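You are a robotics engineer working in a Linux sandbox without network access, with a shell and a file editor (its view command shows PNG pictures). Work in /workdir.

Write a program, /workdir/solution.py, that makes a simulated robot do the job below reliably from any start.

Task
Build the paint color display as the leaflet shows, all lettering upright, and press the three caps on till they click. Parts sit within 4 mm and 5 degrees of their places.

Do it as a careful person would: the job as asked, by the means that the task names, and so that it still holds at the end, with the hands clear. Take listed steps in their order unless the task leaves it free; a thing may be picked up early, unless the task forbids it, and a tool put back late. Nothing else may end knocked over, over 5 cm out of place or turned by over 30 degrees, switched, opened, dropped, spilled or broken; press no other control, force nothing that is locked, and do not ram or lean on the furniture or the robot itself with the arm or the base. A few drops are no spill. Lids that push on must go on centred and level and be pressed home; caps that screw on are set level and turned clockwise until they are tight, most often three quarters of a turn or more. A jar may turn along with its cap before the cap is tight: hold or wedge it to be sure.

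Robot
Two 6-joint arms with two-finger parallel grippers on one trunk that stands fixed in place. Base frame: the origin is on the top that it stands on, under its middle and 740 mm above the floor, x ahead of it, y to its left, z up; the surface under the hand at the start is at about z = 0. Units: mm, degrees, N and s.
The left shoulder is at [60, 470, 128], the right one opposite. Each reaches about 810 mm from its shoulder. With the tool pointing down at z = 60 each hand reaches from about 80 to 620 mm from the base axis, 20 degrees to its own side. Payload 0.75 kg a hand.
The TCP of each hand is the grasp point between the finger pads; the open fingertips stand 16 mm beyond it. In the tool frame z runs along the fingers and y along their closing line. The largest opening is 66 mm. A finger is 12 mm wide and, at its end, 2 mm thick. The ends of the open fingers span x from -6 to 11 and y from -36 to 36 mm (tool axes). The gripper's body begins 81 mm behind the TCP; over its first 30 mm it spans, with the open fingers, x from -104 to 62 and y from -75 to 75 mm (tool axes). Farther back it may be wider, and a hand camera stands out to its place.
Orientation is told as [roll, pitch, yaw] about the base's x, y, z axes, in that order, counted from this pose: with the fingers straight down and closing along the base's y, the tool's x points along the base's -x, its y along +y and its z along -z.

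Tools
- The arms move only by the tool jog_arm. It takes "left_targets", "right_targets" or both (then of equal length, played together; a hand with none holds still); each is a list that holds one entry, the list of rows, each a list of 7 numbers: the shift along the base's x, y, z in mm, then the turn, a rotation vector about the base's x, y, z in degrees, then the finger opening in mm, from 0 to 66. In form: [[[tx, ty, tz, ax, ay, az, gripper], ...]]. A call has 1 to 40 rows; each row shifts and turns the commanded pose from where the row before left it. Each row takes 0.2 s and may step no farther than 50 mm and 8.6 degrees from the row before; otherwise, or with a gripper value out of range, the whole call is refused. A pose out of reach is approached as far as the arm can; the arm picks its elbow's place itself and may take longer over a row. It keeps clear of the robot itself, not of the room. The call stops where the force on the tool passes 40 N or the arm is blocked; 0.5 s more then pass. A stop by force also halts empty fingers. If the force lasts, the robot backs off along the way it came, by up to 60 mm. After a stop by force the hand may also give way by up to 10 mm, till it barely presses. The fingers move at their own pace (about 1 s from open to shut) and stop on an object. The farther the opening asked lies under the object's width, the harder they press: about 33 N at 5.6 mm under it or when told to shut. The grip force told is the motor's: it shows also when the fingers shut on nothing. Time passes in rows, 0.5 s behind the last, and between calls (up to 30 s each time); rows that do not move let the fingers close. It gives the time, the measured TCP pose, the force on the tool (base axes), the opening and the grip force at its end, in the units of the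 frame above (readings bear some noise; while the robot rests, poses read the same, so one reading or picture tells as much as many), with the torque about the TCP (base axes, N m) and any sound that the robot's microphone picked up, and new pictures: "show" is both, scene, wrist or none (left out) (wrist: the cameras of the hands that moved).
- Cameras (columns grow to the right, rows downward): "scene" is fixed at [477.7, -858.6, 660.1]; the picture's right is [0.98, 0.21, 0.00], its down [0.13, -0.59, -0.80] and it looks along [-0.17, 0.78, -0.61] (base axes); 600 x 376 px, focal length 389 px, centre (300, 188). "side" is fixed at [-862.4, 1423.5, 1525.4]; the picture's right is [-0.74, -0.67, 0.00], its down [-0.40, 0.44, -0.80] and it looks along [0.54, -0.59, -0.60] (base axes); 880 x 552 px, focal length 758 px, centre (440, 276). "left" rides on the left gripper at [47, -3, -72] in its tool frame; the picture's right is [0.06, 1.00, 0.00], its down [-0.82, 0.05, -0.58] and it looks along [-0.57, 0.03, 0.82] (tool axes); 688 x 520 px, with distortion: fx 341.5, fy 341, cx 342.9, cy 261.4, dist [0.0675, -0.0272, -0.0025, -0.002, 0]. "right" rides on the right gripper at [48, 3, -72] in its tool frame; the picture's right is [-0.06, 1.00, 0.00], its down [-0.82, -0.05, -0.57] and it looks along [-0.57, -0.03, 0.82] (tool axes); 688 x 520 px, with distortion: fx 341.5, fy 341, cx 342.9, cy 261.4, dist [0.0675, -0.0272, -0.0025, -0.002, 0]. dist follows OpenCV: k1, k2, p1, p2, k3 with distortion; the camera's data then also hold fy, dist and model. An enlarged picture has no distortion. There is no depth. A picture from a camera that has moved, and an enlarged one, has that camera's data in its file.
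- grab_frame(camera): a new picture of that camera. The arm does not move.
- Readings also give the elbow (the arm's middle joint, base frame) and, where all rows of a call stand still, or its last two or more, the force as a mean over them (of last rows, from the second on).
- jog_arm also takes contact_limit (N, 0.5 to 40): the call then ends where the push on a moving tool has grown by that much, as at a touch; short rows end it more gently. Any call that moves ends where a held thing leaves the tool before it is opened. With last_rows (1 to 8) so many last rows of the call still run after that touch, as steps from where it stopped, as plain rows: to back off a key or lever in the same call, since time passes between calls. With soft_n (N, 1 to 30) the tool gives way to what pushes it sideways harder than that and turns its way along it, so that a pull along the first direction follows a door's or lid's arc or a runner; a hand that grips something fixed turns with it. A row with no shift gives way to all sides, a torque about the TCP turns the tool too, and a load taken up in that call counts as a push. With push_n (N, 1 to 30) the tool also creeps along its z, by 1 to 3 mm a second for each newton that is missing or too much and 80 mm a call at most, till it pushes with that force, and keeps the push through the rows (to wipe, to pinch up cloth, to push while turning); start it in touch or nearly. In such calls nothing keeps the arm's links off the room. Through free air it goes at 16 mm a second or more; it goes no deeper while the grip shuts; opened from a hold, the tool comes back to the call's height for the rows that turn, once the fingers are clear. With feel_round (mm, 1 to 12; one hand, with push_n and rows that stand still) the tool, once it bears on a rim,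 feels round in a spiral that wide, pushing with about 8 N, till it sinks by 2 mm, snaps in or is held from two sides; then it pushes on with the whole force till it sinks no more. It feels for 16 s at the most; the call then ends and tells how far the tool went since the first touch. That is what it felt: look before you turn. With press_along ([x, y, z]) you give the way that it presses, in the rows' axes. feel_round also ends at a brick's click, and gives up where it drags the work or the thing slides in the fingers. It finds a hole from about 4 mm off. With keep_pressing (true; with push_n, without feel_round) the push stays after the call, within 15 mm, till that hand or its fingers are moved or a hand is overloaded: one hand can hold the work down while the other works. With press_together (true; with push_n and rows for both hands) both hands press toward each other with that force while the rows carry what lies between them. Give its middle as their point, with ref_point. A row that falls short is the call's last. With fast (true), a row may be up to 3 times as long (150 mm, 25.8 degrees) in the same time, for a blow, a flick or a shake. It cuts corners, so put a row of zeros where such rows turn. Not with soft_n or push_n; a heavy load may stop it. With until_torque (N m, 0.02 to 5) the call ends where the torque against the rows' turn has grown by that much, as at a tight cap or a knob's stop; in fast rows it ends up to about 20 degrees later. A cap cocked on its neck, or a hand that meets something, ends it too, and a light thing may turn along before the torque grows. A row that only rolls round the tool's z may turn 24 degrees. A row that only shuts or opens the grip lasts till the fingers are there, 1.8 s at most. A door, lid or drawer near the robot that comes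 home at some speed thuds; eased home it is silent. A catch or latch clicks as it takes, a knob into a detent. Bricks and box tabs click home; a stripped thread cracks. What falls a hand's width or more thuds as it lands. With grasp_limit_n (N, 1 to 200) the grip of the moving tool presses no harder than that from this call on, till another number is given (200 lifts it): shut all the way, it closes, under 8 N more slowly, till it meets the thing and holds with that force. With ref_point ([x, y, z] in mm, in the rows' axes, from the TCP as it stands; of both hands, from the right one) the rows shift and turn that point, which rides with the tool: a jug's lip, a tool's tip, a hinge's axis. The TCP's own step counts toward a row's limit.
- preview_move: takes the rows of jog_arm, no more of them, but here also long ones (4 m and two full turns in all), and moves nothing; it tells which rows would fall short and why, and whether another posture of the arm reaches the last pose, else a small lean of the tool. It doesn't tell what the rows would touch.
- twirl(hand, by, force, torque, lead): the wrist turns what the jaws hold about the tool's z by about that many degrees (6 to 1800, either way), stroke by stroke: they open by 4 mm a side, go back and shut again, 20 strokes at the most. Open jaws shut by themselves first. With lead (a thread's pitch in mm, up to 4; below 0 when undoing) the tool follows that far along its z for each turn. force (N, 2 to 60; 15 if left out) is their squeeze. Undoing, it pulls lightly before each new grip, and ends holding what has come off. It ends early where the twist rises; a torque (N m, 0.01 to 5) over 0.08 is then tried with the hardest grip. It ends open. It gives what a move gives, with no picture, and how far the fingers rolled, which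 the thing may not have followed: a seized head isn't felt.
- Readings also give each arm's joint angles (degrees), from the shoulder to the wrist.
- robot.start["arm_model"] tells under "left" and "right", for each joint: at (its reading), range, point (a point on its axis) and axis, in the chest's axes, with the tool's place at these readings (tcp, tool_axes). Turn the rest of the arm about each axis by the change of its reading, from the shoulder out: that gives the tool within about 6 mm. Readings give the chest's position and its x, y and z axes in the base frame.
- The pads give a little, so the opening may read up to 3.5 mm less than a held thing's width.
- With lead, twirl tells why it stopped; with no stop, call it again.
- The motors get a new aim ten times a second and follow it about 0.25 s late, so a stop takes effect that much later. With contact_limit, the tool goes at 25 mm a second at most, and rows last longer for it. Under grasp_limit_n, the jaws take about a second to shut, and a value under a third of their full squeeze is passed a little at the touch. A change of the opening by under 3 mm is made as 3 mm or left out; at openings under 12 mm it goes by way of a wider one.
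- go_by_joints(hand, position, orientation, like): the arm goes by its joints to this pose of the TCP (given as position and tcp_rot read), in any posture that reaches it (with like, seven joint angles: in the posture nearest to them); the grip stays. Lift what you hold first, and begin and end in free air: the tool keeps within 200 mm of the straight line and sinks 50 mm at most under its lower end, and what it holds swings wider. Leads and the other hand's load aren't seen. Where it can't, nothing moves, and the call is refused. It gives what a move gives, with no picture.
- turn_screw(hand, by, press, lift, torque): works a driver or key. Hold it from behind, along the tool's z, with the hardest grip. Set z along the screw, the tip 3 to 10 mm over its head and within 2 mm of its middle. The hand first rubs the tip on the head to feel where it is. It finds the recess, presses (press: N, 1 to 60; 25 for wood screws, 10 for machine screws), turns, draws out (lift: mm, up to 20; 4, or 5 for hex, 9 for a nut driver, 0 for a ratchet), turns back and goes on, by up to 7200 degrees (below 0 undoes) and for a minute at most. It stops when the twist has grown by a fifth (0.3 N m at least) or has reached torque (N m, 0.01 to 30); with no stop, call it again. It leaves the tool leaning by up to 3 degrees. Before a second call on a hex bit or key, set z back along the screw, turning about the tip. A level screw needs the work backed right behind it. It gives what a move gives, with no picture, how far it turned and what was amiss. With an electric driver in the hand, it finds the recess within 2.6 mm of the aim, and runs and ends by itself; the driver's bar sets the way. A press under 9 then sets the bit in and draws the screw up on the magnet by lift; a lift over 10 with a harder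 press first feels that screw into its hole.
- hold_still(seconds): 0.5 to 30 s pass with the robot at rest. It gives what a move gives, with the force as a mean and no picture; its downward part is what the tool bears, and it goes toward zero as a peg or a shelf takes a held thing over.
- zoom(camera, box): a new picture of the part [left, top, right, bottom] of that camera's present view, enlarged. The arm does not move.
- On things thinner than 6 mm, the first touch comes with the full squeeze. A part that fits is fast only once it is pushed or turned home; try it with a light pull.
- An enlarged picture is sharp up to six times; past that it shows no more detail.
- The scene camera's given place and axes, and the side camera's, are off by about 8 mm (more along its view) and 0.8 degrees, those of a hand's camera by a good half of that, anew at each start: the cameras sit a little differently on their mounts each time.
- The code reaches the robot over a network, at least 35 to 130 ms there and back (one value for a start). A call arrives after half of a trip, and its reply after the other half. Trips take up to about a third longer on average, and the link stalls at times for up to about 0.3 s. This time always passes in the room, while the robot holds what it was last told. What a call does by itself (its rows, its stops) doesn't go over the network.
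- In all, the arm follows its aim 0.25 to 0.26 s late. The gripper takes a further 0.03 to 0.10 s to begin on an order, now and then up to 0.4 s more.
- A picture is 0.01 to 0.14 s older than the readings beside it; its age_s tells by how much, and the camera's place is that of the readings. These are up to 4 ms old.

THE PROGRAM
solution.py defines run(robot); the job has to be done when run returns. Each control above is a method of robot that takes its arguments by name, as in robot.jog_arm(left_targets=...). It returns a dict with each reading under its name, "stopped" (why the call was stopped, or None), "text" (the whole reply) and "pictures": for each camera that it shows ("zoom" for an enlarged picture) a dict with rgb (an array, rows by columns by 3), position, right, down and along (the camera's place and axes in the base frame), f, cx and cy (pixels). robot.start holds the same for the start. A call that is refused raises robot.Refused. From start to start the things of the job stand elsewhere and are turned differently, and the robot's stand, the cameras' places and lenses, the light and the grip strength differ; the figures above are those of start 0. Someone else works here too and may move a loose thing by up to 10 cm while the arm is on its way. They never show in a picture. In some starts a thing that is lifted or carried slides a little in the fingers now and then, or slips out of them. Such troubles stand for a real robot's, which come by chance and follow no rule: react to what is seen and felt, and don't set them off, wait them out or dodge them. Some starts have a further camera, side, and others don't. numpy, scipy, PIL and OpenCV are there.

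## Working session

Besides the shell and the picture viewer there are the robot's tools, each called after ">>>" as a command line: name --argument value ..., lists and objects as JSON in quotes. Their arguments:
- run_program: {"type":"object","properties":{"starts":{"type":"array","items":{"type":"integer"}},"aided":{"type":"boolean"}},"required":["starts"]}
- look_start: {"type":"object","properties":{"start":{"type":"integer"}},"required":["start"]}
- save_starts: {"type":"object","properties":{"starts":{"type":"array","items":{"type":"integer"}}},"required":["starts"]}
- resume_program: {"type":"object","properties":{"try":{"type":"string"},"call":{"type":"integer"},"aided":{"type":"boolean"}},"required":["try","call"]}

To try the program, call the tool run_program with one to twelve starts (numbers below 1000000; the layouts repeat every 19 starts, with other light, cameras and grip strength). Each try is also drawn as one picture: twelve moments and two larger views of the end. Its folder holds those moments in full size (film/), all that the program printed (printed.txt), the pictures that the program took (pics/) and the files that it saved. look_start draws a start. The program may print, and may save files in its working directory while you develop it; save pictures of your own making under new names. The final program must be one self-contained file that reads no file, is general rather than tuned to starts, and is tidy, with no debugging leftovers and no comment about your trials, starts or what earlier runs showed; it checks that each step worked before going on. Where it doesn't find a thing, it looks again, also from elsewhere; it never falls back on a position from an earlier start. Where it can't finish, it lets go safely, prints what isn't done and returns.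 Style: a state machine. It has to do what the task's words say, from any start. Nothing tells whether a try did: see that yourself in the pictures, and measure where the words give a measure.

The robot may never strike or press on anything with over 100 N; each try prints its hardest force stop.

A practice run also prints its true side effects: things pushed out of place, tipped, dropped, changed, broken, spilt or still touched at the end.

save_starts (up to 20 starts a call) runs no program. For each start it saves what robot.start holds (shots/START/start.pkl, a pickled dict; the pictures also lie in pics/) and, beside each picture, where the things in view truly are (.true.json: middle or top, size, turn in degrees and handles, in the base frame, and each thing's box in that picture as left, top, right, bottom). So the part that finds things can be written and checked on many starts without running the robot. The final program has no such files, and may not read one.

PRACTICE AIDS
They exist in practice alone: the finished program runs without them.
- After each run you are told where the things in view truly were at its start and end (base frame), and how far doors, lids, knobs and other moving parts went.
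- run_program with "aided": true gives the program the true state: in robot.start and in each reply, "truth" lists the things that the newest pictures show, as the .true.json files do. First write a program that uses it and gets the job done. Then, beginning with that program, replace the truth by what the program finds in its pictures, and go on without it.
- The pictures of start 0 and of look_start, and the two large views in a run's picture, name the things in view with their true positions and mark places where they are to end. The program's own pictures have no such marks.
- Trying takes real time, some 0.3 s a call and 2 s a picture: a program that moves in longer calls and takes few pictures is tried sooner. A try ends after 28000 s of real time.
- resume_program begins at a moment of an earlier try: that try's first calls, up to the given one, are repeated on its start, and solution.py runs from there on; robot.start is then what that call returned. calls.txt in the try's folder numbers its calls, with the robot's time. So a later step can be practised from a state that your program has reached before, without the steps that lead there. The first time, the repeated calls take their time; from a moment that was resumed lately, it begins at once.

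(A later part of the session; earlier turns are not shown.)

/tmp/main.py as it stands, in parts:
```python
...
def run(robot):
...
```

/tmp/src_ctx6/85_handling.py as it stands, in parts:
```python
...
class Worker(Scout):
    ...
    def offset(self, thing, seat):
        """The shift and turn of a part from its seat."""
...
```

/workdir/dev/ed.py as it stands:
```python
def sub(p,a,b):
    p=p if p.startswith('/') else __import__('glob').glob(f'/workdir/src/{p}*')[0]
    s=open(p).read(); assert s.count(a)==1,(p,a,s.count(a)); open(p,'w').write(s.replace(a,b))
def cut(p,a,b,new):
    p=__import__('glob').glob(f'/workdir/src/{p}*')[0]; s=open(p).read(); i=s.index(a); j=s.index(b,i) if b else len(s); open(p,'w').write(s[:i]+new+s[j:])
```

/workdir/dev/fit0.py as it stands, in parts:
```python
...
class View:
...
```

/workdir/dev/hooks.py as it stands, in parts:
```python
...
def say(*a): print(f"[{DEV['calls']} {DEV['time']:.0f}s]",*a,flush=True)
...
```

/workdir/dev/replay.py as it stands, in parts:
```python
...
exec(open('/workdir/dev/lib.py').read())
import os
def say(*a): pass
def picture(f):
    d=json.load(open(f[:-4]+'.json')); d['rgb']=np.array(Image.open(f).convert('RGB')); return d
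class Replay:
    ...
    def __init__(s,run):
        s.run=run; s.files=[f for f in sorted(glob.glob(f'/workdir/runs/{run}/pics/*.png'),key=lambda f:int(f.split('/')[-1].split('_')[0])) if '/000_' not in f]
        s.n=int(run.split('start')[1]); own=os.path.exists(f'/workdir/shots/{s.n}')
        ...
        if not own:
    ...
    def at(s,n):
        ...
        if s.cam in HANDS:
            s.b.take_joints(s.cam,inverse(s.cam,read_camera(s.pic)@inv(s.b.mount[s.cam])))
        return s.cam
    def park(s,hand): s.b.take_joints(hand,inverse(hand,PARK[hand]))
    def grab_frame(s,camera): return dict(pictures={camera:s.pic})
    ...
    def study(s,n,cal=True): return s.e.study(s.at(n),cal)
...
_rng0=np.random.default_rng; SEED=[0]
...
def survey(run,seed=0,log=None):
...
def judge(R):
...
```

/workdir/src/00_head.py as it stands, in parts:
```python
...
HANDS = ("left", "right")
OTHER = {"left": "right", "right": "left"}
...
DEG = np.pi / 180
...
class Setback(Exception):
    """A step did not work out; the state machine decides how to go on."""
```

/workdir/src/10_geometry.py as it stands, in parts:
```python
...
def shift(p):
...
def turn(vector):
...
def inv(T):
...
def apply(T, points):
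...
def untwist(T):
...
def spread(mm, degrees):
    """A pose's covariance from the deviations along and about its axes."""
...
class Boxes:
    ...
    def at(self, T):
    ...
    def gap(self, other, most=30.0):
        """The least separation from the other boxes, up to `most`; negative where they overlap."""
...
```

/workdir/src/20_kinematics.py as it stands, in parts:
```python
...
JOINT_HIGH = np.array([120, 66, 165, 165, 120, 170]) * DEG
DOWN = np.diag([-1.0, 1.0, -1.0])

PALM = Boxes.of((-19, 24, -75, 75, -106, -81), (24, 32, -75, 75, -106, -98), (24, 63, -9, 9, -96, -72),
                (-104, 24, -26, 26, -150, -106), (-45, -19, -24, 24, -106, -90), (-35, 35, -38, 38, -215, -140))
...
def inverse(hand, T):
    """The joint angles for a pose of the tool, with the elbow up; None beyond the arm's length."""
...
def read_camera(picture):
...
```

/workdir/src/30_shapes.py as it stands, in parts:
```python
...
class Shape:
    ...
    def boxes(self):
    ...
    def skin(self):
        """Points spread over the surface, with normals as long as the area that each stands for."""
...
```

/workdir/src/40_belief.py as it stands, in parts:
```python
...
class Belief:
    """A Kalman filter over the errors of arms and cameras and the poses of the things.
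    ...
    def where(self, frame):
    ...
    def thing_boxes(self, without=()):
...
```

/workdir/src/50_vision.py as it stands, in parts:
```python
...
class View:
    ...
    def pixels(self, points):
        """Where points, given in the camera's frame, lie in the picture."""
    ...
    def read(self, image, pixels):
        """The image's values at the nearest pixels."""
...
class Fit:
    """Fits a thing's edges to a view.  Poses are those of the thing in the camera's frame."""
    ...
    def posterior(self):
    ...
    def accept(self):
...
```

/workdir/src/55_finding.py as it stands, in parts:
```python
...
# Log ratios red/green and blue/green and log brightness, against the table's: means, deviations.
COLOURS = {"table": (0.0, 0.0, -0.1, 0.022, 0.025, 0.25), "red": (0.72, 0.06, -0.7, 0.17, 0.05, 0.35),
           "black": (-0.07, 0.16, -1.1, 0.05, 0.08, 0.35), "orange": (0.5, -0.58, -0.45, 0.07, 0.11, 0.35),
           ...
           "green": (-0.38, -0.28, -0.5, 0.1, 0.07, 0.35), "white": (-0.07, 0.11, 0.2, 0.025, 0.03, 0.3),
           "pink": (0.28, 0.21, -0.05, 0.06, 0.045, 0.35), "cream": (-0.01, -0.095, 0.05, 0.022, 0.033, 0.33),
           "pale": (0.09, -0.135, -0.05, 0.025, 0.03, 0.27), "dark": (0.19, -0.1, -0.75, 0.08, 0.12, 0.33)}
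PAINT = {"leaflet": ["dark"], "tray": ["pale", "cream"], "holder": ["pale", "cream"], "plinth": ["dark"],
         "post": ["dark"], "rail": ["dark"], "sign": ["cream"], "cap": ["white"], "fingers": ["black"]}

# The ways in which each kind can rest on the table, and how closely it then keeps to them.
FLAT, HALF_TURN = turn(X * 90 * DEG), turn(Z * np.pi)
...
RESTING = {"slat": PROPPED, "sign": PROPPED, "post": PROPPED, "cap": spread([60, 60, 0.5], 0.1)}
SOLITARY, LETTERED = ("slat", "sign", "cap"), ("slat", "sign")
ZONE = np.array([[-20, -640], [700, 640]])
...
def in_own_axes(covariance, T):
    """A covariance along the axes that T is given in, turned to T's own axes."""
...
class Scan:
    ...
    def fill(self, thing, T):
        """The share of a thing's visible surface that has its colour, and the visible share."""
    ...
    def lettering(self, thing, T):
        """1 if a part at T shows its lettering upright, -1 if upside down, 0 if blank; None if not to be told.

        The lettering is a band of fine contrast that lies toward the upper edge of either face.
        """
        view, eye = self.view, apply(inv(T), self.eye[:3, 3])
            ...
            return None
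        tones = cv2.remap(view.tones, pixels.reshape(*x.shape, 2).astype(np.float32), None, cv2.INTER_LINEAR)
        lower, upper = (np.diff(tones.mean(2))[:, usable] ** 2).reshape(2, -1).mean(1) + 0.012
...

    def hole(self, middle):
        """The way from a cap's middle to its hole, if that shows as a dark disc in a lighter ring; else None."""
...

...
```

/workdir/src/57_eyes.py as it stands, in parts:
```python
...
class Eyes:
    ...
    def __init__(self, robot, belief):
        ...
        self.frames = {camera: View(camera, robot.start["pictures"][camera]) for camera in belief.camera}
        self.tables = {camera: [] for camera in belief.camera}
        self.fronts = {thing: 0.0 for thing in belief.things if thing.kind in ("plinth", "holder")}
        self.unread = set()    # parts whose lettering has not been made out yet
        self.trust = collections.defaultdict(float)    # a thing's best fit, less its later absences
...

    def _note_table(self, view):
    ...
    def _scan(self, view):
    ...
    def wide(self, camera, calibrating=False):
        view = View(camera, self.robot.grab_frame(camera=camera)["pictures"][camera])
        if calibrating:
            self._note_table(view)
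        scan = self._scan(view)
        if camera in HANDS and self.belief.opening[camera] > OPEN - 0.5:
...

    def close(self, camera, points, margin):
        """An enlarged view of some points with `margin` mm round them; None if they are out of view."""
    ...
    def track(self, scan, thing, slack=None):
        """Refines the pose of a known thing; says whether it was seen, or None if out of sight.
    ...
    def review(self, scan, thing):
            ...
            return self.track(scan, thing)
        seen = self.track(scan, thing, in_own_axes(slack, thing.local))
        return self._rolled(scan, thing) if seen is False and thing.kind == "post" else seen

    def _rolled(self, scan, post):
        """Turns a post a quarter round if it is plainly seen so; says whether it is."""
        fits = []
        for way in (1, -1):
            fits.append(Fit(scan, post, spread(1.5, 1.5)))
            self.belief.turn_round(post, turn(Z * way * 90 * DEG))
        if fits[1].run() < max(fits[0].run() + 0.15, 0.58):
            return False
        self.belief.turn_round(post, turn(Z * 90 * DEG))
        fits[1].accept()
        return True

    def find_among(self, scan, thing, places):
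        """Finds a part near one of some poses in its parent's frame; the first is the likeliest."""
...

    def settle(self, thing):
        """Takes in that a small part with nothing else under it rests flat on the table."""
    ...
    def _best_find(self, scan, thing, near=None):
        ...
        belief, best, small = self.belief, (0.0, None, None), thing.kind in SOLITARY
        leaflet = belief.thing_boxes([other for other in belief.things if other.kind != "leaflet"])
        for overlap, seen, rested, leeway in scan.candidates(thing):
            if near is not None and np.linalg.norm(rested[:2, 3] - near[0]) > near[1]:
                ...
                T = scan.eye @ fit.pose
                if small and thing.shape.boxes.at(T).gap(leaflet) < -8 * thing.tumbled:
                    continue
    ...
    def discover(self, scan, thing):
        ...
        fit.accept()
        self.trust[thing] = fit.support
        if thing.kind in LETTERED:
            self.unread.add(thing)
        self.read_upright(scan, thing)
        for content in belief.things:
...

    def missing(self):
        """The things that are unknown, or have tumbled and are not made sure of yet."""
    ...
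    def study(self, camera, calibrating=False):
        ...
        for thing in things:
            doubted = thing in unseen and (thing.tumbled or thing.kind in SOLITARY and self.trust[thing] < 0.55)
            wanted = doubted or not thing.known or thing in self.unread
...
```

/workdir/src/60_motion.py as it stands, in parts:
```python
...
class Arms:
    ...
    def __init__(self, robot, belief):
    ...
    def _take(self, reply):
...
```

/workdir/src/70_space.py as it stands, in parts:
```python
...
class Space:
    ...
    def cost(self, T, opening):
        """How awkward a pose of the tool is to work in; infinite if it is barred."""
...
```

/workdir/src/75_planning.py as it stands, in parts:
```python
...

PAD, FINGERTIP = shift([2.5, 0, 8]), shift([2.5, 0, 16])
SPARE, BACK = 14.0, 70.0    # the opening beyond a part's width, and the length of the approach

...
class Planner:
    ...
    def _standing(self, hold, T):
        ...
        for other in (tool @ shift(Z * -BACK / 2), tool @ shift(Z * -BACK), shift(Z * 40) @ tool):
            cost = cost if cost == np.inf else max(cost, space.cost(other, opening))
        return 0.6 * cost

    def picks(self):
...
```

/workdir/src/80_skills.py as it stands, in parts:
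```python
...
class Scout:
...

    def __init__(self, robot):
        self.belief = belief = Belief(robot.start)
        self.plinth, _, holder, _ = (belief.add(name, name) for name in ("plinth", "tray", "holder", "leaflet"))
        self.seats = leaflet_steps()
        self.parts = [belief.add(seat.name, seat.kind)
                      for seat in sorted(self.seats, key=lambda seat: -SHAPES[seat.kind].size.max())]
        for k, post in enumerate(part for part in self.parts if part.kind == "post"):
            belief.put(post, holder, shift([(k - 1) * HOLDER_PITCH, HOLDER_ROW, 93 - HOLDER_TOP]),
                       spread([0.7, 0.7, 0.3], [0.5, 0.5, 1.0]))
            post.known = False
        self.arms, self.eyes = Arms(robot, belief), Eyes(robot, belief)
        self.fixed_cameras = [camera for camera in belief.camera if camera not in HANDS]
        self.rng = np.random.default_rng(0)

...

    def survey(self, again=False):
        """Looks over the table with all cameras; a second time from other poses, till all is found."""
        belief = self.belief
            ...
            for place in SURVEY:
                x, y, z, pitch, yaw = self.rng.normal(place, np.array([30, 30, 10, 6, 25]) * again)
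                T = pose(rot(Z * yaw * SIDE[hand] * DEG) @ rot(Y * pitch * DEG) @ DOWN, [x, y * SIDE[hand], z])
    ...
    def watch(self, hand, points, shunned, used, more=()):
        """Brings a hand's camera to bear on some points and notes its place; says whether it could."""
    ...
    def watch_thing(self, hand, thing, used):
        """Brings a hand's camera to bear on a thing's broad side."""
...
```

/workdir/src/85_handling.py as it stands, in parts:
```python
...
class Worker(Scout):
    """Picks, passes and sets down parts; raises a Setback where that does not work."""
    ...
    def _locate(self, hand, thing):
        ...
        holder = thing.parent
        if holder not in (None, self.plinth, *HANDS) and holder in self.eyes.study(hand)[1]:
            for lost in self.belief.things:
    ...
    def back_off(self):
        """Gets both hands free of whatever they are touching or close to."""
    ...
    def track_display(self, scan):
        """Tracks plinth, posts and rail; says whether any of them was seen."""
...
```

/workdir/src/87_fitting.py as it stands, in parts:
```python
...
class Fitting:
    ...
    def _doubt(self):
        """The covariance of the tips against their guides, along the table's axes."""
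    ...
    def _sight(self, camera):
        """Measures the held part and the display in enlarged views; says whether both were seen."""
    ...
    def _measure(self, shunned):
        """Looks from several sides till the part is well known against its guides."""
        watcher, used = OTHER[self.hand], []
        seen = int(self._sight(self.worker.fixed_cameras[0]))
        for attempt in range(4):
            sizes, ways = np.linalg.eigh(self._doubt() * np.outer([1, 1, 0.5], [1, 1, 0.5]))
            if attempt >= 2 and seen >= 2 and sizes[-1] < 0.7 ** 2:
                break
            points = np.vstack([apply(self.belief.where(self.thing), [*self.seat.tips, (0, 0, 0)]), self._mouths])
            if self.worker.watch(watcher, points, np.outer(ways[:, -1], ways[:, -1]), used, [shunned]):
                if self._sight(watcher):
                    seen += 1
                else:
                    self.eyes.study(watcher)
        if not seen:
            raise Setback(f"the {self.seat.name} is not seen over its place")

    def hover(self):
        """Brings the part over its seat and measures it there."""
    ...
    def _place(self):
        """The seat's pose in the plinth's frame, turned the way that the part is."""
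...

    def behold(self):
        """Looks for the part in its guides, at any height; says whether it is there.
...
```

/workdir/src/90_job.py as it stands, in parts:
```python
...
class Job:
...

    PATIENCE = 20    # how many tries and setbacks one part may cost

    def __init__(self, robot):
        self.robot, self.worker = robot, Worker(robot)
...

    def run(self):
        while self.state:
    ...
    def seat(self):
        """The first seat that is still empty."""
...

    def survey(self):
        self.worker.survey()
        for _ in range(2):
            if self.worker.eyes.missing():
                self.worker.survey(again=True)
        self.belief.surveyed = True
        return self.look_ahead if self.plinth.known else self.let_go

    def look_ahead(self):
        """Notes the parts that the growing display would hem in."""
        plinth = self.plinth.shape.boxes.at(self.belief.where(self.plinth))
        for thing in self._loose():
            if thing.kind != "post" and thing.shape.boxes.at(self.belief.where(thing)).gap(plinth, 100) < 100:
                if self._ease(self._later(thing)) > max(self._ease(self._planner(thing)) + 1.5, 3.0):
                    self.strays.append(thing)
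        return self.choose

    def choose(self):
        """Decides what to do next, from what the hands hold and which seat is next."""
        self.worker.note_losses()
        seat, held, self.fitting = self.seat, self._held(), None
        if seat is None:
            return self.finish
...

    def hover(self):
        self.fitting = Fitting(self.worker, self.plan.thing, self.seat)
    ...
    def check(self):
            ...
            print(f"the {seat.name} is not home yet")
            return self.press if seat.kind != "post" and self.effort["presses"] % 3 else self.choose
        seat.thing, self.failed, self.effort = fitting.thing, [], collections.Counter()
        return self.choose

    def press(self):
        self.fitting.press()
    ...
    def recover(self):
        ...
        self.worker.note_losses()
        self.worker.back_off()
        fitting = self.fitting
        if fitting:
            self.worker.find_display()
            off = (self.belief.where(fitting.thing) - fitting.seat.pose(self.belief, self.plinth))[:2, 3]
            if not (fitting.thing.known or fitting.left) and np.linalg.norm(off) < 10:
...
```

```bash
cd /workdir; cat > /tmp/e1.py <<'E'
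exec(open('/workdir/dev/ed.py').read())
# colours and lettering
sub('55','"red": (0.72, 0.06, -0.7, 0.17, 0.05, 0.35)','"red": (0.78, 0.04, -0.8, 0.17, 0.05, 0.38)')
sub('55','"pink": (0.28, 0.21, -0.05, 0.06, 0.045, 0.35)','"pink": (0.31, 0.2, -0.17, 0.063, 0.045, 0.37)')
sub('55','''"cap": ["white"], "fingers": ["black"]}
''','''"cap": ["white"], "fingers": ["black"]}
LIGHT_LETTERS = ("red", "black", "blue", "green")
''')
sub('55','''SOLITARY, LETTERED = ("slat", "sign", "cap"), ("slat", "sign")''','''SOLITARY, LETTERED, FIXTURES = ("slat", "sign", "cap"), ("slat", "sign"), ("plinth", "tray", "holder")''')
sub('55','''        """1 if a part at T shows its lettering upright, -1 if upside down, 0 if blank; None if not to be told.

        The lettering is a band of fine contrast that lies toward the upper edge of either face.
''','''        """1 if a part at T shows its lettering upright, -1 if upside down, 0 if it lacks it; None if not to be told.

        The lettering is a band of fine contrast, light or dark, toward the upper edge of either face.
''')
cut('55','''        tones = cv2.remap(view.tones, pixels.reshape(*x.shape''','''    def hole(self''','''        tones = cv2.remap(view.tones, pixels.reshape(*x.shape, 2).astype(np.float32), None, cv2.INTER_LINEAR).mean(2)
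        lower, upper = (np.diff(tones)[:, usable] ** 2).reshape(2, -1).mean(1) + 0.012
        if max(upper / lower, lower / upper) < 5:
            return 0 if lower + upper < 0.04 else None
        way = 1 if upper > lower else -1
        light = way * (tones[4:] - tones[:4])[:, 1:][:, usable].mean() > 0.4
        return way if light == (thing.name in LIGHT_LETTERS) else 0

''')
# finds of fixtures
sub('57','''        leaflet = belief.thing_boxes([other for other in belief.things if other.kind != "leaflet"])
''','''        barring = ("leaflet",) if small else FIXTURES if thing.kind in FIXTURES else ()
        barred = belief.thing_boxes([other for other in belief.things if other.kind not in barring or other is thing])
''')
sub('57','''                if small and thing.shape.boxes.at(T).gap(leaflet) < -8 * thing.tumbled:''','''                if barring and thing.shape.boxes.at(T).gap(barred) < (-8 * thing.tumbled if small else -13):''')
sub('57','''        self.trust[thing] = fit.support
        if thing.kind in LETTERED:''','''        self.trust[thing] = fit.support
        if thing in self.fronts:
            self.fronts[thing] = 0.0
        if thing.kind in LETTERED:''')
sub('57','''(thing.tumbled or thing.kind in SOLITARY and self.trust[thing] < 0.55)''','''(thing.tumbled or thing.kind in SOLITARY + FIXTURES and self.trust[thing] < 0.55)''')
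# a held part that has turned far
sub('57','''        seen = self.track(scan, thing, in_own_axes(slack, thing.local))
        return self._rolled(scan, thing) if seen is False and thing.kind == "post" else seen
''','''        seen = self.track(scan, thing, in_own_axes(slack, thing.local))
        if seen is False and thing.kind == "post":
            seen = self._rolled(scan, thing)
        return self._swung(scan, thing) if seen is False and thing.parent in HANDS else seen

    def _swung(self, scan, thing):
        """Finds a held part that has turned far between the pads; says whether it has."""
        tool = self.belief.tool(thing.parent)
        places = [PAD @ turn(Y * angle * DEG) @ inv(PAD) @ thing.local for angle in range(-90, 91, 10)]
        least = scan.fill(thing, tool @ thing.local)[0] + 0.12
        places = [place for place in places if scan.fill(thing, tool @ place)[0] > least]
        return self.find_among(scan, thing, places, in_own_axes(spread([4, 0.3, 4], [0.5, 6, 0.5]), thing.local))
''')
cut('57','    def find_among(','    def settle(','''    def find_among(self, scan, thing, places, slack, likely=None):
        """Finds a part near one of some poses in its parent's frame, of which one may be the likeliest."""
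        belief, best = self.belief, (0.45, None, thing.local)
        for place in places:
            filled, shown = scan.fill(thing, belief.where(thing.parent) @ place)
            if filled > 0.7 and shown > 0.3:
                thing.local = place
                fit = Fit(scan, thing, slack)
                worth = fit.run() + (-0.05 if place is not likely else 0.14 if filled > 0.85 else 0.06)
                if worth > best[0] and fit.surprise < 5 and fit.posterior[2, 2] < 0.8:
                    best = (worth, fit, place)
        _, fit, thing.local = best
        say('among', len(places), fit and (round(fit.support, 2), untwist(inv(places[0]) @ thing.local)))
        if fit:
            fit.accept()
        return bool(fit)

''')
sub('75','''PAD, FINGERTIP = shift([2.5, 0, 8]), shift([2.5, 0, 16])
''','')
sub('20','''DOWN = np.diag([-1.0, 1.0, -1.0])
''','''DOWN = np.diag([-1.0, 1.0, -1.0])
PAD, FINGERTIP = shift([2.5, 0, 8]), shift([2.5, 0, 16])
''')
sub('75','''            cost = cost if cost == np.inf else max(cost, space.cost(other, opening))
        return 0.6 * cost
''','''            cost = cost if cost == np.inf else max(cost, space.cost(other, opening))
        return 0.6 * cost if cost < np.inf and space.cost(tool, hold.grip.width) < np.inf else np.inf
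''')
# sightings
cut('87','''        watcher, used = OTHER[self.hand], []
        seen = int(''','''    def hover(self)''','''        watcher, used = OTHER[self.hand], []
        seen = [self._sight(self.worker.fixed_cameras[0])]
        for attempt in range(4):
            sizes, ways = np.linalg.eigh(self._doubt() * np.outer([1, 1, 0.5], [1, 1, 0.5]))
            if attempt >= 2 and sum(seen) >= 2 and sizes[-1] < 0.7 ** 2:
                break
            points = np.vstack([apply(self.belief.where(self.thing), [*self.seat.tips, (0, 0, 0)]), self._mouths])
            if self.worker.watch(watcher, points, np.outer(ways[:, -1], ways[:, -1]), used, [shunned]):
                seen.append(self._sight(watcher))
                if not seen[-1]:
                    self.eyes.study(watcher)
        say('SIGHTS', seen)
        if not any(seen[1:] or seen):
            raise Setback(f"the {self.seat.name} is not seen over its place")

''')
cut('87','''    def behold(self):''','''    def press(self)''','''    def _find(self, scan):
        """Finds the part in its guides at any height, level or else askew; says whether it is there."""
        level = [shift(Z * height) @ self._place() for height in np.arange(0, self.seat.entry + 5, 5)]
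        if self.eyes.find_among(scan, self.thing, level, spread([0.3, 0.3, 2.0], [0.5, 1.5, 0.5]), level[0]):
            return True
        askew = [shift(Z * 10) @ place @ turn(Y * angle * DEG) for place in level[::2] for angle in range(-55, 56, 10)]
        return self.seat.kind == "slat" and self.eyes.find_among(
            scan, self.thing, askew, spread([3, 0.5, 4], [0.5, 4, 0.5]))

    def behold(self):
        """Looks for the part in its guides from several sides; says whether it is there.

        For a cap that has clicked it is enough that the rail under it is seen in its place.
        """
        belief, thing, used, coloured = self.belief, self.thing, [], 0
        rail = next(seat.thing for seat in self.worker.seats if seat.kind == "rail")
        for attempt, hand in enumerate([OTHER[self.hand]] * 3 + [self.hand]):
            if attempt and not self.worker.watch_thing(hand, thing, used):
                continue
            scan = self.eyes.close(hand, apply(belief.where(thing), thing.shape.skin[0]), 35)
            if scan and (self.worker.track_display(scan) or attempt):
                if self.clicked and self.eyes.track(scan, rail) or self._find(scan):
                    return True
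                filled, shown = scan.fill(thing, belief.where(self.plinth) @ self._place())
                coloured += filled > 0.85 and shown > 0.5
        return coloured >= 2

''')
sub('90','''            return self.press if seat.kind != "post" and self.effort["presses"] % 3 else self.choose
''','''            wedged = seat.kind == "post" or seat.kind == "slat" and abs(fitting.offset()[4]) > 8 * DEG
            return self.press if self.effort["presses"] % 3 and not wedged else self.choose
''')
# a post in the holder goes with the holder
sub('85','''        if holder not in (None, self.plinth, *HANDS) and holder in self.eyes.study(hand)[1]:''','''        if holder not in (None, self.plinth, *HANDS):''')
E
python /tmp/e1.py; grep -n "def gap" -A25 src/10_geometry*; grep -n "def spread" -A6 src/10_geometry*
```

```text
104:    def gap(self, other, most=30.0):
105-        """The least separation from the other boxes, up to `most`; negative where they overlap."""
106-        between = other.centre[None] - self.centre[:, None]
107-        i, j = np.nonzero((abs(between) < self.reach()[:, None] + other.reach()[None] + most).all(2))
108-        if not len(i):
109-            return most
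110-        a, b = self.half[i], other.half[j]
111-        back = self.axes[i].transpose(0, 2, 1)
112-        R, t = back @ other.axes[j], (back @ between[i, j][..., None])[..., 0]
113-        A = abs(R)
114-        own = abs(t) - a - (A * b[:, None]).sum(2)
115-        theirs = abs((R * t[..., None]).sum(1)) - b - (A * a[..., None]).sum(1)
116-        u, v = [1, 2, 0], [2, 0, 1]
117-        crossed = (abs(t[:, v, None] * R[:, u] - t[:, u, None] * R[:, v])
118-                   - a[:, u, None] * A[:, v] - a[:, v, None] * A[:, u]
119-                   - b[:, None, u] * A[:, :, v] - b[:, None, v] * A[:, :, u])
120-        sine = np.sqrt(np.maximum(1 - R * R, 1e-9))
121-        crossed = np.where(sine > 0.02, crossed / sine, -np.inf).max((1, 2))
122-        return min(most, np.maximum(np.maximum(own.max(1), theirs.max(1)), crossed).min())
123-
124-    def hide(self, eye, points, slack=1.0):
125-        """Which points lie more than `slack` behind the surface of a box, seen from the eye."""
126-        low, high = np.minimum(points.min(0), eye), np.maximum(points.max(0), eye)
127-        near = (abs(self.centre - (low + high) / 2) < self.reach() + (high - low) / 2).all(1)
128-        axes, half = self.axes[near], self.half[near, None]
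129-        origin = ((eye - self.centre[near])[:, None] @ axes)
72:def spread(mm, degrees):
73-    """A pose's covariance from the deviations along and about its axes."""
74-    return np.diag(np.r_[np.ones(3) * mm, np.ones(3) * degrees * DEG] ** 2)
75-
76-
77-class Boxes:
78-    """Oriented boxes that stand for solids in the tests for clearance and for free sight."""
```

```bash
cd /workdir; sed -n 55,75p src/60_motion*; grep -n "_take(" src/*; cat > /tmp/e2.py <<'E'
exec(open('/workdir/dev/ed.py').read())
sub('85','''        if holder not in (None, self.plinth, *HANDS):''','''        if holder not in (None, self.plinth, *HANDS) and holder in self.eyes.study(hand)[1]:''')
sub('57','''        self.tables = {camera: [] for camera in belief.camera}
''','''        self.tables = {camera: [] for camera in belief.camera}
        self.album = {camera: [] for camera in belief.camera}    # the calibrating pictures, with the joints' readings
''')
sub('57','''        view = View(camera, self.robot.grab_frame(camera=camera)["pictures"][camera])
        if calibrating:
            self._note_table(view)
''','''        picture = self.robot.grab_frame(camera=camera)["pictures"][camera]
        view = View(camera, picture)
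        if calibrating:
            self._note_table(view)
            self.album[camera].append((picture, dict(self.belief.joints)))
''')
sub('57','''    def missing(self):''','''    def accord(self, camera):
        """How well the belief, as it is now, explains the larger things in a camera's calibrating pictures."""
        belief, now, hits, points = self.belief, self.belief.joints, 0.0, 1
        for picture, belief.joints in self.album[camera]:
            scan = self._scan(View(camera, picture))
            for fit in (Fit(scan, thing) for thing in belief.things if thing.known and thing.kind not in SOLITARY):
                hits, points = hits + fit.run() * fit.count, points + fit.count
        belief.joints = now
        return hits / points

    def missing(self):''')
E
python /tmp/e2.py
python - <<'E'
s=open('/workdir/dev/replay.py').read()
s=s.replace("""inverse(s.cam,read_camera(s.pic)@inv(s.b.mount[s.cam])))""","""inverse(s.cam,read_camera(s.pic)@inv(s.b.mount[s.cam]))+DELTA[s.cam])""")
s=s.replace("import os\n","import os\nDELTA={h:np.zeros(6) for h in HANDS}\n")
open('/workdir/dev/replay.py','w').write(s)
E
cat > dev/bench.py <<'E'
"""python dev/bench.py out part parts seed [aug]: replays the surveys of all runs"""
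exec(open('/workdir/dev/replay.py').read())
if os.environ.get('PATCH'): exec(open(os.environ['PATCH']).read())
runs={}
for r in sorted(os.listdir('/workdir/runs')):
    if int(r[:3])>=33 and 'r' not in r.split('start')[1] and len(glob.glob(f'/workdir/runs/{r}/pics/*.png'))>60 and os.path.exists(f'/workdir/runs/{r}/pics/000_scene.png') and int(r[:3]) not in(35,36,40,44,45,46): runs[r]=1
runs=list(runs); out,part,parts,seed=sys.argv[1],*map(int,sys.argv[2:5]); aug=float(sys.argv[5]) if len(sys.argv)>5 else 0
if os.environ.get('ONLY'): runs=os.environ['ONLY'].split()
for k,r in list(enumerate(runs))[part::parts]:
    g=_rng0(1000*seed+int(r.split('start')[1]))
    for h in HANDS: DELTA[h]=g.normal(0,Belief.OFFSET)*aug
    try:
        R=survey(r,seed); acc=[round(R.e.accord(h),2) for h in HANDS] if hasattr(R.e,'accord') else ''
        line=f"{r} s{seed} a{aug} {acc} {judge(R)}".replace('np.float64','')
    except Exception as e: line=f'{r} ERR {e!r}'
    open(out,'a').write(line+'\n')
E
cat > /tmp/r5.py <<'E'
exec(open('/workdir/dev/replay.py').read())
for seed in map(int,sys.argv[1:]):
    R=survey('049_start532014',seed); t=time.time(); print(seed,judge(R),[round(R.e.accord(h),2) for h in HANDS],time.time()-t,flush=True)
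E
export OMP_NUM_THREADS=1 OPENBLAS_NUM_THREADS=1; python /tmp/r5.py 0 6 & python /tmp/r5.py 1 9; wait
```

```text
    def anchor(self, hand):
        """Makes the robot's commanded pose known, by giving it outright.  For free air."""
        if self.anchored[hand]:
            return
        aim = self.belief.joints[hand] + self._lead(hand, self.belief.joints[hand], np.ones(6, int)) / 2
        T = forward(hand, aim)
        R = T[:3, :3] @ DOWN
        angles = np.degrees([np.arctan2(R[2, 1], R[2, 2]), -np.arcsin(R[2, 0]), np.arctan2(R[1, 0], R[0, 0])])
        try:
            self._take(self.robot.go_by_joints(hand=hand, position=T[:3, 3].tolist(), orientation=angles.tolist(),
                                               like=list(self.reading[hand + "_joint angles"])))
        except self.robot.Refused:
            return
        self.aim[hand], self.anchored[hand] = aim, True

    def _aims(self, hand, path, here):
        """The aims for a path; a joint that turns round first gets time to take up its slack."""
        aims, way = [], self.way[hand]
        for q in path:
            turned = np.where(abs(q - here) > 1e-4, q > here, way).astype(int)
            if not aims and (turned != way).any():
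src/60_motion.py:22:    def _take(self, reply):
src/60_motion.py:48:            self._take(self.robot.jog_arm(**{hand + "_targets": [rows[first:first + 40]]}, **options))
src/60_motion.py:64:            self._take(self.robot.go_by_joints(hand=hand, position=T[:3, 3].tolist(), orientation=angles.tolist(),
0 med 2  [np.float64(0.78), np.float64(0.73)] 2.0260207653045654
1 med 2  [np.float64(0.78), np.float64(0.75)] 2.0668506622314453
9 med 9  [np.float64(0.75), np.float64(0.26)] 2.0819408893585205
6 med 18 cap:33mm rail:184mm [np.float64(0.56), np.float64(0.29)] 2.0170342922210693
```

```bash
cd /workdir; export OMP_NUM_THREADS=1 OPENBLAS_NUM_THREADS=1; rm -f /tmp/b0.txt; (python dev/bench.py /tmp/b0.txt 0 2 0 & python dev/bench.py /tmp/b0.txt 1 2 0; wait) > /tmp/bench.log 2>&1 &
sleep 5; cat > /tmp/e3.py <<'E'
exec(open('/workdir/dev/ed.py').read())
import re
p='/workdir/src/60_motion.py'; s=open(p).read(); open(p,'w').write(s.replace('_take(','note('))
cut('90','    def __init__(self, robot):','    def run(self):','''    def __init__(self, robot):
        self.robot, self.restarts = robot, 0
        self._begin(robot.start)
        self.state = self.survey

    def _begin(self, reading):
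        self.worker = Worker(self.robot)
        self.worker.arms.note(reading)
        self.belief, self.plinth, self.seats = self.worker.belief, self.worker.plinth, self.worker.seats
        self.plan, self.fitting = None, None
        self.strays, self.failed, self.effort = [], [], collections.Counter()

''')
sub('90','''    PATIENCE = 20    # how many tries and setbacks one part may cost
''','''    PATIENCE = 20    # how many tries and setbacks one part may cost
    RESTARTS = 3    # how often the survey may be begun anew before the first part is taken
''')
cut('90','    def survey(self):','    def look_ahead(self):','''    def survey(self):
        """Finds the things; what is found has to agree with all the pictures taken."""
        self.worker.survey(scatter=0.25 * self.restarts)
        accord = min(self.worker.eyes.accord(hand) for hand in HANDS)
        say('ACCORD', round(accord, 2))
        if accord < 0.55 and self.restarts < self.RESTARTS - 1:
            print("the pictures do not agree with each other")
            return self.restart
        for _ in range(2):
            if self.worker.eyes.missing():
                self.worker.survey(scatter=1.0, again=True)
        self.belief.surveyed = True
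        return self.look_ahead if self.plinth.known else self.let_go

    def restart(self):
        """Forgets all that has been learned of arms, cameras and things."""
        self.restarts += 1
        self.worker.park()
        self._begin(self.worker.arms.reading)
        return self.survey

''')
sub('90','''            self.worker.survey(again=True)
        return self.choose''','''            self.worker.survey(scatter=1.0, again=True)
        return self.choose''')
sub('90','''        self.worker.back_off()
        fitting = self.fitting
''','''        self.worker.back_off()
        if self.restarts < self.RESTARTS and not any(thing.width for thing in self.worker.parts):
            return self.restart
        fitting = self.fitting
''')
sub('80','''    def survey(self, again=False):
        """Looks over the table with all cameras; a second time from other poses, till all is found."""''','''    def survey(self, scatter, again=False):
        """Looks over the table with all cameras, from more or less scattered poses; if again, till all is found."""''')
sub('80','''np.array([30, 30, 10, 6, 25]) * again)''','''np.array([30, 30, 10, 6, 25]) * scatter)''')
E
python /tmp/e3.py; grep -n "_take\|\.survey(" dev/*.py src/*.py; sleep 560; cat /tmp/bench.log; wc -l /tmp/b0.txt
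```

```text
src/55_finding.py:95:    def _taken(self, thing, pixels):
src/55_finding.py:112:        own = (coloured & shown) * (1 - 0.35 * self._taken(thing, pixels))
src/55_finding.py:156:        taken = self._taken(thing, grid.reshape(2, -1).T).reshape(grid[0].shape).astype(np.uint8)
src/90_job.py:78:        self.worker.survey(scatter=0.25 * self.restarts)
src/90_job.py:86:                self.worker.survey(scatter=1.0, again=True)
src/90_job.py:152:            self.worker.survey(scatter=1.0, again=True)
13 /tmp/b0.txt
```

```bash
cd /workdir; cat /tmp/b0.txt; ps aux | grep bench | head; uptime
```

```text
048_start209001 s0 a0 [(0.83), (0.77)] med 8 
048_start190000 s0 a0 [(0.84), (0.75)] med 6 
048_start247003 s0 a0 [(0.8), (0.78)] med 10 ?title
048_start228002 s0 a0 [(0.82), (0.76)] med 2 
048_start285008 s0 a0 [(0.78), (0.73)] med 4 
048_start266004 s0 a0 [(0.87), (0.7)] med 4 
048_start323016 s0 a0 [(0.69), (0.77)] med 4 
048_start304015 s0 a0 [(0.85), (0.79)] med 2 
048_start361018 s0 a0 [(0.82), (0.76)] med 4 
049_start399006 s0 a0 [(0.86), (0.75)] med 3 
049_start437009 s0 a0 [(0.83), (0.79)] med 3 
049_start475011 s0 a0 [(0.85), (0.76)] med 7 
049_start513013 s0 a0 [(0.85), (0.78)] med 4 
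agent     5387  7.5  0.0   4320   360 ?        S    19:07   0:00 grep bench
 19:07:10 up  2:24,  0 users,  load average: 3.09, 2.65, 2.02
```

```bash
cd /workdir; pkill -f bench.py; sleep 1; ps aux | grep -c bench; free -m; ls src dev; wc -l src/*; cat src/90_job*
```

```text
1
               total        used        free      shared  buff/cache   available
Mem:            3984         232        3852          13          46        3752
Swap:              0           0           0
dev:
__pycache__
b.sh
bel
bench.py
build.py
cal1.pkl
cmp.py
ed.py
ends.py
fit0.py
hooks.py
kin.py
lib.py
log.sh
main.py
mkbel.py
mm.py
mont.py
off.py
ov.py
ovs.py
pfit.py
raw.py
replay.py
st.sh
tdrop.py
tops.py
tplan.py
truth.txt
xlib.py

src:
00_head.py
10_geometry.py
20_kinematics.py
30_shapes.py
40_belief.py
50_vision.py
55_finding.py
57_eyes.py
60_motion.py
70_space.py
75_planning.py
80_skills.py
85_handling.py
87_fitting.py
90_job.py
    27 src/00_head.py
   135 src/10_geometry.py
   104 src/20_kinematics.py
   185 src/30_shapes.py
   175 src/40_belief.py
   160 src/50_vision.py
   192 src/55_finding.py
   304 src/57_eyes.py
   195 src/60_motion.py
   102 src/70_space.py
   295 src/75_planning.py
   157 src/80_skills.py
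   182 src/85_handling.py
   210 src/87_fitting.py
   262 src/90_job.py
  2685 total
# ---------------------------------------------------------------------------- the state machine

class Job:
    """Each state is a method that does one step and returns the next state."""

    PATIENCE = 20    # how many tries and setbacks one part may cost
    RESTARTS = 3    # how often the survey may be begun anew before the first part is taken

    def __init__(self, robot):
        self.robot, self.restarts = robot, 0
        self._begin(robot.start)
        self.state = self.survey

    def _begin(self, reading):
        self.worker = Worker(self.robot)
        self.worker.arms.note(reading)
        self.belief, self.plinth, self.seats = self.worker.belief, self.worker.plinth, self.worker.seats
        self.plan, self.fitting = None, None
        self.strays, self.failed, self.effort = [], [], collections.Counter()

    def run(self):
        while self.state:
            try:
                self.state = self.state()
            except Exception as trouble:    # a Setback, a refused call or a failed computation
                say('' if isinstance(trouble, Setback) else __import__('traceback').format_exc())
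                print(trouble)
                self.state = {self.let_go: self.finish, self.finish: self.report}.get(self.state, self.recover)

    @property
    def seat(self):
        """The first seat that is still empty."""
        return next((seat for seat in self.seats if seat.thing is None), None)

    def _loose(self):
        seated = [seat.thing for seat in self.seats]
        return [thing for thing in self.worker.parts if thing.known and thing not in seated]

    def _held(self):
        return self.worker.held("left") or self.worker.held("right")

    def _planner(self, thing, **options):
        return Planner(self.belief, self.plinth, thing, failed=self.failed, **options)

    def _later(self, thing):
        """A planner for the time when the display has grown to where a part is due."""
        due = max(k for k, seat in enumerate(self.seats) if seat.name == thing.name)
        T = self.belief.where(self.plinth)
        return self._planner(thing, more=[SHAPES[seat.kind].boxes.at(T @ seat.place) for seat in self.seats[:due]])

    def _aside(self, thing):
        return self._later(thing).aside(self._planner(thing).picks())

    @staticmethod
    def _ease(planner):
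        return min([hold.cost for hold in planner.picks()], default=50.0)

    def _hindrance(self, thing):
        """A loose part that rests on the given one, or else keeps the fingers from it."""
        boxes = thing.shape.boxes.at(self.belief.where(thing))
        near = {other: other.shape.boxes.at(self.belief.where(other)) for other in self._loose()
                if other is not thing and other.kind != "post"}
        for other, its in near.items():
            if its.centre[0, 2] > boxes.centre[0, 2] + 3 and its.gap(boxes.at(shift(Z * 12))) < -2:
                return other
        if self.plan.cost > 12:
            ease = self._ease(self._planner(thing))
            freeing = (other for other, its in near.items() if its.gap(boxes, 60) < 60
                       and self._ease(self._planner(thing, without=[other])) < ease - 3)
            hemming = (other for other, its in near.items() if self.plan.cost == np.inf and its.gap(boxes) < 25)
            return next(itertools.chain(freeing, hemming), None)
        return None

    # -- the states

    def survey(self):
        """Finds the things; what is found has to agree with all the pictures taken."""
        self.worker.survey(scatter=0.25 * self.restarts)
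        accord = min(self.worker.eyes.accord(hand) for hand in HANDS)
        say('ACCORD', round(accord, 2))
        if accord < 0.55 and self.restarts < self.RESTARTS - 1:
            print("the pictures do not agree with each other")
            return self.restart
        for _ in range(2):
            if self.worker.eyes.missing():
                self.worker.survey(scatter=1.0, again=True)
        self.belief.surveyed = True
        return self.look_ahead if self.plinth.known else self.let_go

    def restart(self):
        """Forgets all that has been learned of arms, cameras and things."""
        self.restarts += 1
        self.worker.park()
        self._begin(self.worker.arms.reading)
        return self.survey

    def look_ahead(self):
        """Notes the parts that the growing display would hem in."""
        plinth = self.plinth.shape.boxes.at(self.belief.where(self.plinth))
        for thing in self._loose():
            if thing.kind != "post" and thing.shape.boxes.at(self.belief.where(thing)).gap(plinth, 100) < 100:
                if self._ease(self._later(thing)) > max(self._ease(self._planner(thing)) + 1.5, 3.0):
                    self.strays.append(thing)
        return self.choose

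    def choose(self):
        """Decides what to do next, from what the hands hold and which seat is next."""
        self.worker.note_losses()
        seat, held, self.fitting = self.seat, self._held(), None
        if seat is None:
            return self.finish
        if self.effort["tries"] > self.PATIENCE:
            return self.let_go
        due = [thing for thing in self._loose() if thing.name == seat.name]
        if held:
            meant = self.plan
            self.plan = self._planner(held).plan(seat) if held in due and held not in self.strays else None
            self.plan = self.plan if self.plan and self.plan.cost < np.inf else self._aside(held)
            if meant.way == "seat" and self.plan.way != "seat":
                self.failed.append(meant.first)
        elif not due or self.effort["searches"] < 1 and self.worker.eyes.missing():
            return self.search
        elif self.strays:
            self.plan = self._aside(self.strays[0])
            if self.plan.cost == np.inf or not self.plan.thing.known:
                self.strays.pop(0)
                return self.choose
        else:
            self.plan = min((self._planner(thing).plan(seat) for thing in due), key=lambda plan: plan.cost)
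        hindrance = None if held else self._hindrance(self.plan.thing)
        if hindrance and self.effort[hindrance] < 2:
            self.effort[hindrance] += 1
            self.strays.insert(0, hindrance)
            return self.choose
        if self.plan.cost < np.inf:
            ways = {"seat": self.hover, "air": self.hand_over, "table": self.set_down}
            return ways[self.plan.way] if held else self.pick
        if not held and self._aside(self.plan.thing).cost < np.inf:
            self.effort["tries"] += 2
            self.strays.insert(0, self.plan.thing)
            return self.choose
        if self.plan.thing.parent is None:
            return self.shove
        raise Setback(f"no way to move the {self.plan.thing.name}")

    def search(self):
        self.effort.update(searches=1, tries=2)
        for thing in self.worker.eyes.missing():
            if thing.tumbled:
                self.worker.search_round(thing)
        if self.worker.eyes.missing():
            self.worker.survey(scatter=1.0, again=True)
        return self.choose

    def shove(self):
        self.effort["tries"] += 1
        self.worker.shove(self.plan.thing)
        return self.choose

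    def pick(self):
        self.effort["tries"] += 1
        self.worker.take(self.plan.thing, self.plan.first)
        return self.choose

    def hand_over(self):
        self.effort["tries"] += 1
        giver = self.plan.first
        self.worker.make_room(giver.hand, [self.plan.place @ giver.grip.tool])
        self.worker.go(giver.hand, self.plan.place @ giver.grip.tool)
        self.worker.take(self.plan.thing, self.plan.second)
        return self.choose

    def set_down(self):
        thing = self.plan.thing
        self.worker.set_down(thing, self.plan.place)
        if thing in self.strays:
            self.strays = [stray for stray in self.strays if stray is not thing]
            self.effort["tries"] -= 1
        if thing.kind == "cap" and (self.failed or thing.local[2, 2] < 0.9):
            self.belief.lose(thing)    # it may have rolled or tipped
            return self.search
        return self.choose

    def hover(self):
        self.fitting = Fitting(self.worker, self.plan.thing, self.seat)
        self.fitting.hover()
        return self.enter

    def enter(self):
        self.fitting.enter()
        return self.lower

    def lower(self):
        self.fitting.lower()
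        return self.check

    def check(self):
        """The part has to be seen in its seat, and a cap has to have clicked."""
        seat, fitting = self.seat, self.fitting
        if not fitting.behold():
            self.worker.find_display()
            if not fitting.behold():
                if fitting.clicked:
                    print("the display has come apart")
                    return self.let_go
                self.belief.lose(fitting.thing)
                raise Setback(f"the {seat.name} is not in its place")
        say('CHECK', fitting.offset() / [1, 1, 1, DEG, DEG, DEG])
        if not fitting.home:
            self.effort.update(tries=1, presses=1)
            print(f"the {seat.name} is not home yet")
            wedged = seat.kind == "post" or seat.kind == "slat" and abs(fitting.offset()[4]) > 8 * DEG
            return self.press if self.effort["presses"] % 3 and not wedged else self.choose
        seat.thing, self.failed, self.effort = fitting.thing, [], collections.Counter()
        return self.choose

    def press(self):
        self.fitting.press()
        return self.check

    def recover(self):
        """After a setback: notes what was lost, gets the hands free, and shuns the hold that failed."""
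        self.effort["tries"] += 1
        if self.effort["tries"] > self.PATIENCE + 2:
            return self.let_go
        if self.plan and self.plan.first:
            self.failed.append(self.plan.second if self.plan.way == "air" and self._held() else self.plan.first)
        self.worker.note_losses()
        self.worker.back_off()
        if self.restarts < self.RESTARTS and not any(thing.width for thing in self.worker.parts):
            return self.restart
        fitting = self.fitting
        if fitting:
            self.worker.find_display()
            off = (self.belief.where(fitting.thing) - fitting.seat.pose(self.belief, self.plinth))[:2, 3]
            if not (fitting.thing.known or fitting.left) and np.linalg.norm(off) < 10:
                fitting.leave()    # it may have fallen into its guides
                return self.check
            self.effort["fittings"] += 1
            if self.effort["fittings"] % 3 == 0 and self._held() and fitting.seat.kind != "post":
                self.strays.insert(0, fitting.thing)    # to be looked at and gripped anew
        return self.choose if self.belief.surveyed else self.survey

    def let_go(self):
        """Puts down what is still held."""
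        held = self._held()
        plan = held and self._aside(held)
        if plan and plan.cost < np.inf:
            self.worker.set_down(held, plan.place)
        return self.finish

    def finish(self):
        self.worker.park()
        return self.report

    def report(self):
        missing = [seat.name for seat in self.seats if seat.thing is None]
        print("not done: " + ", ".join(missing) if missing else "the display is built")


def run(robot):
    Job(robot).run()
```

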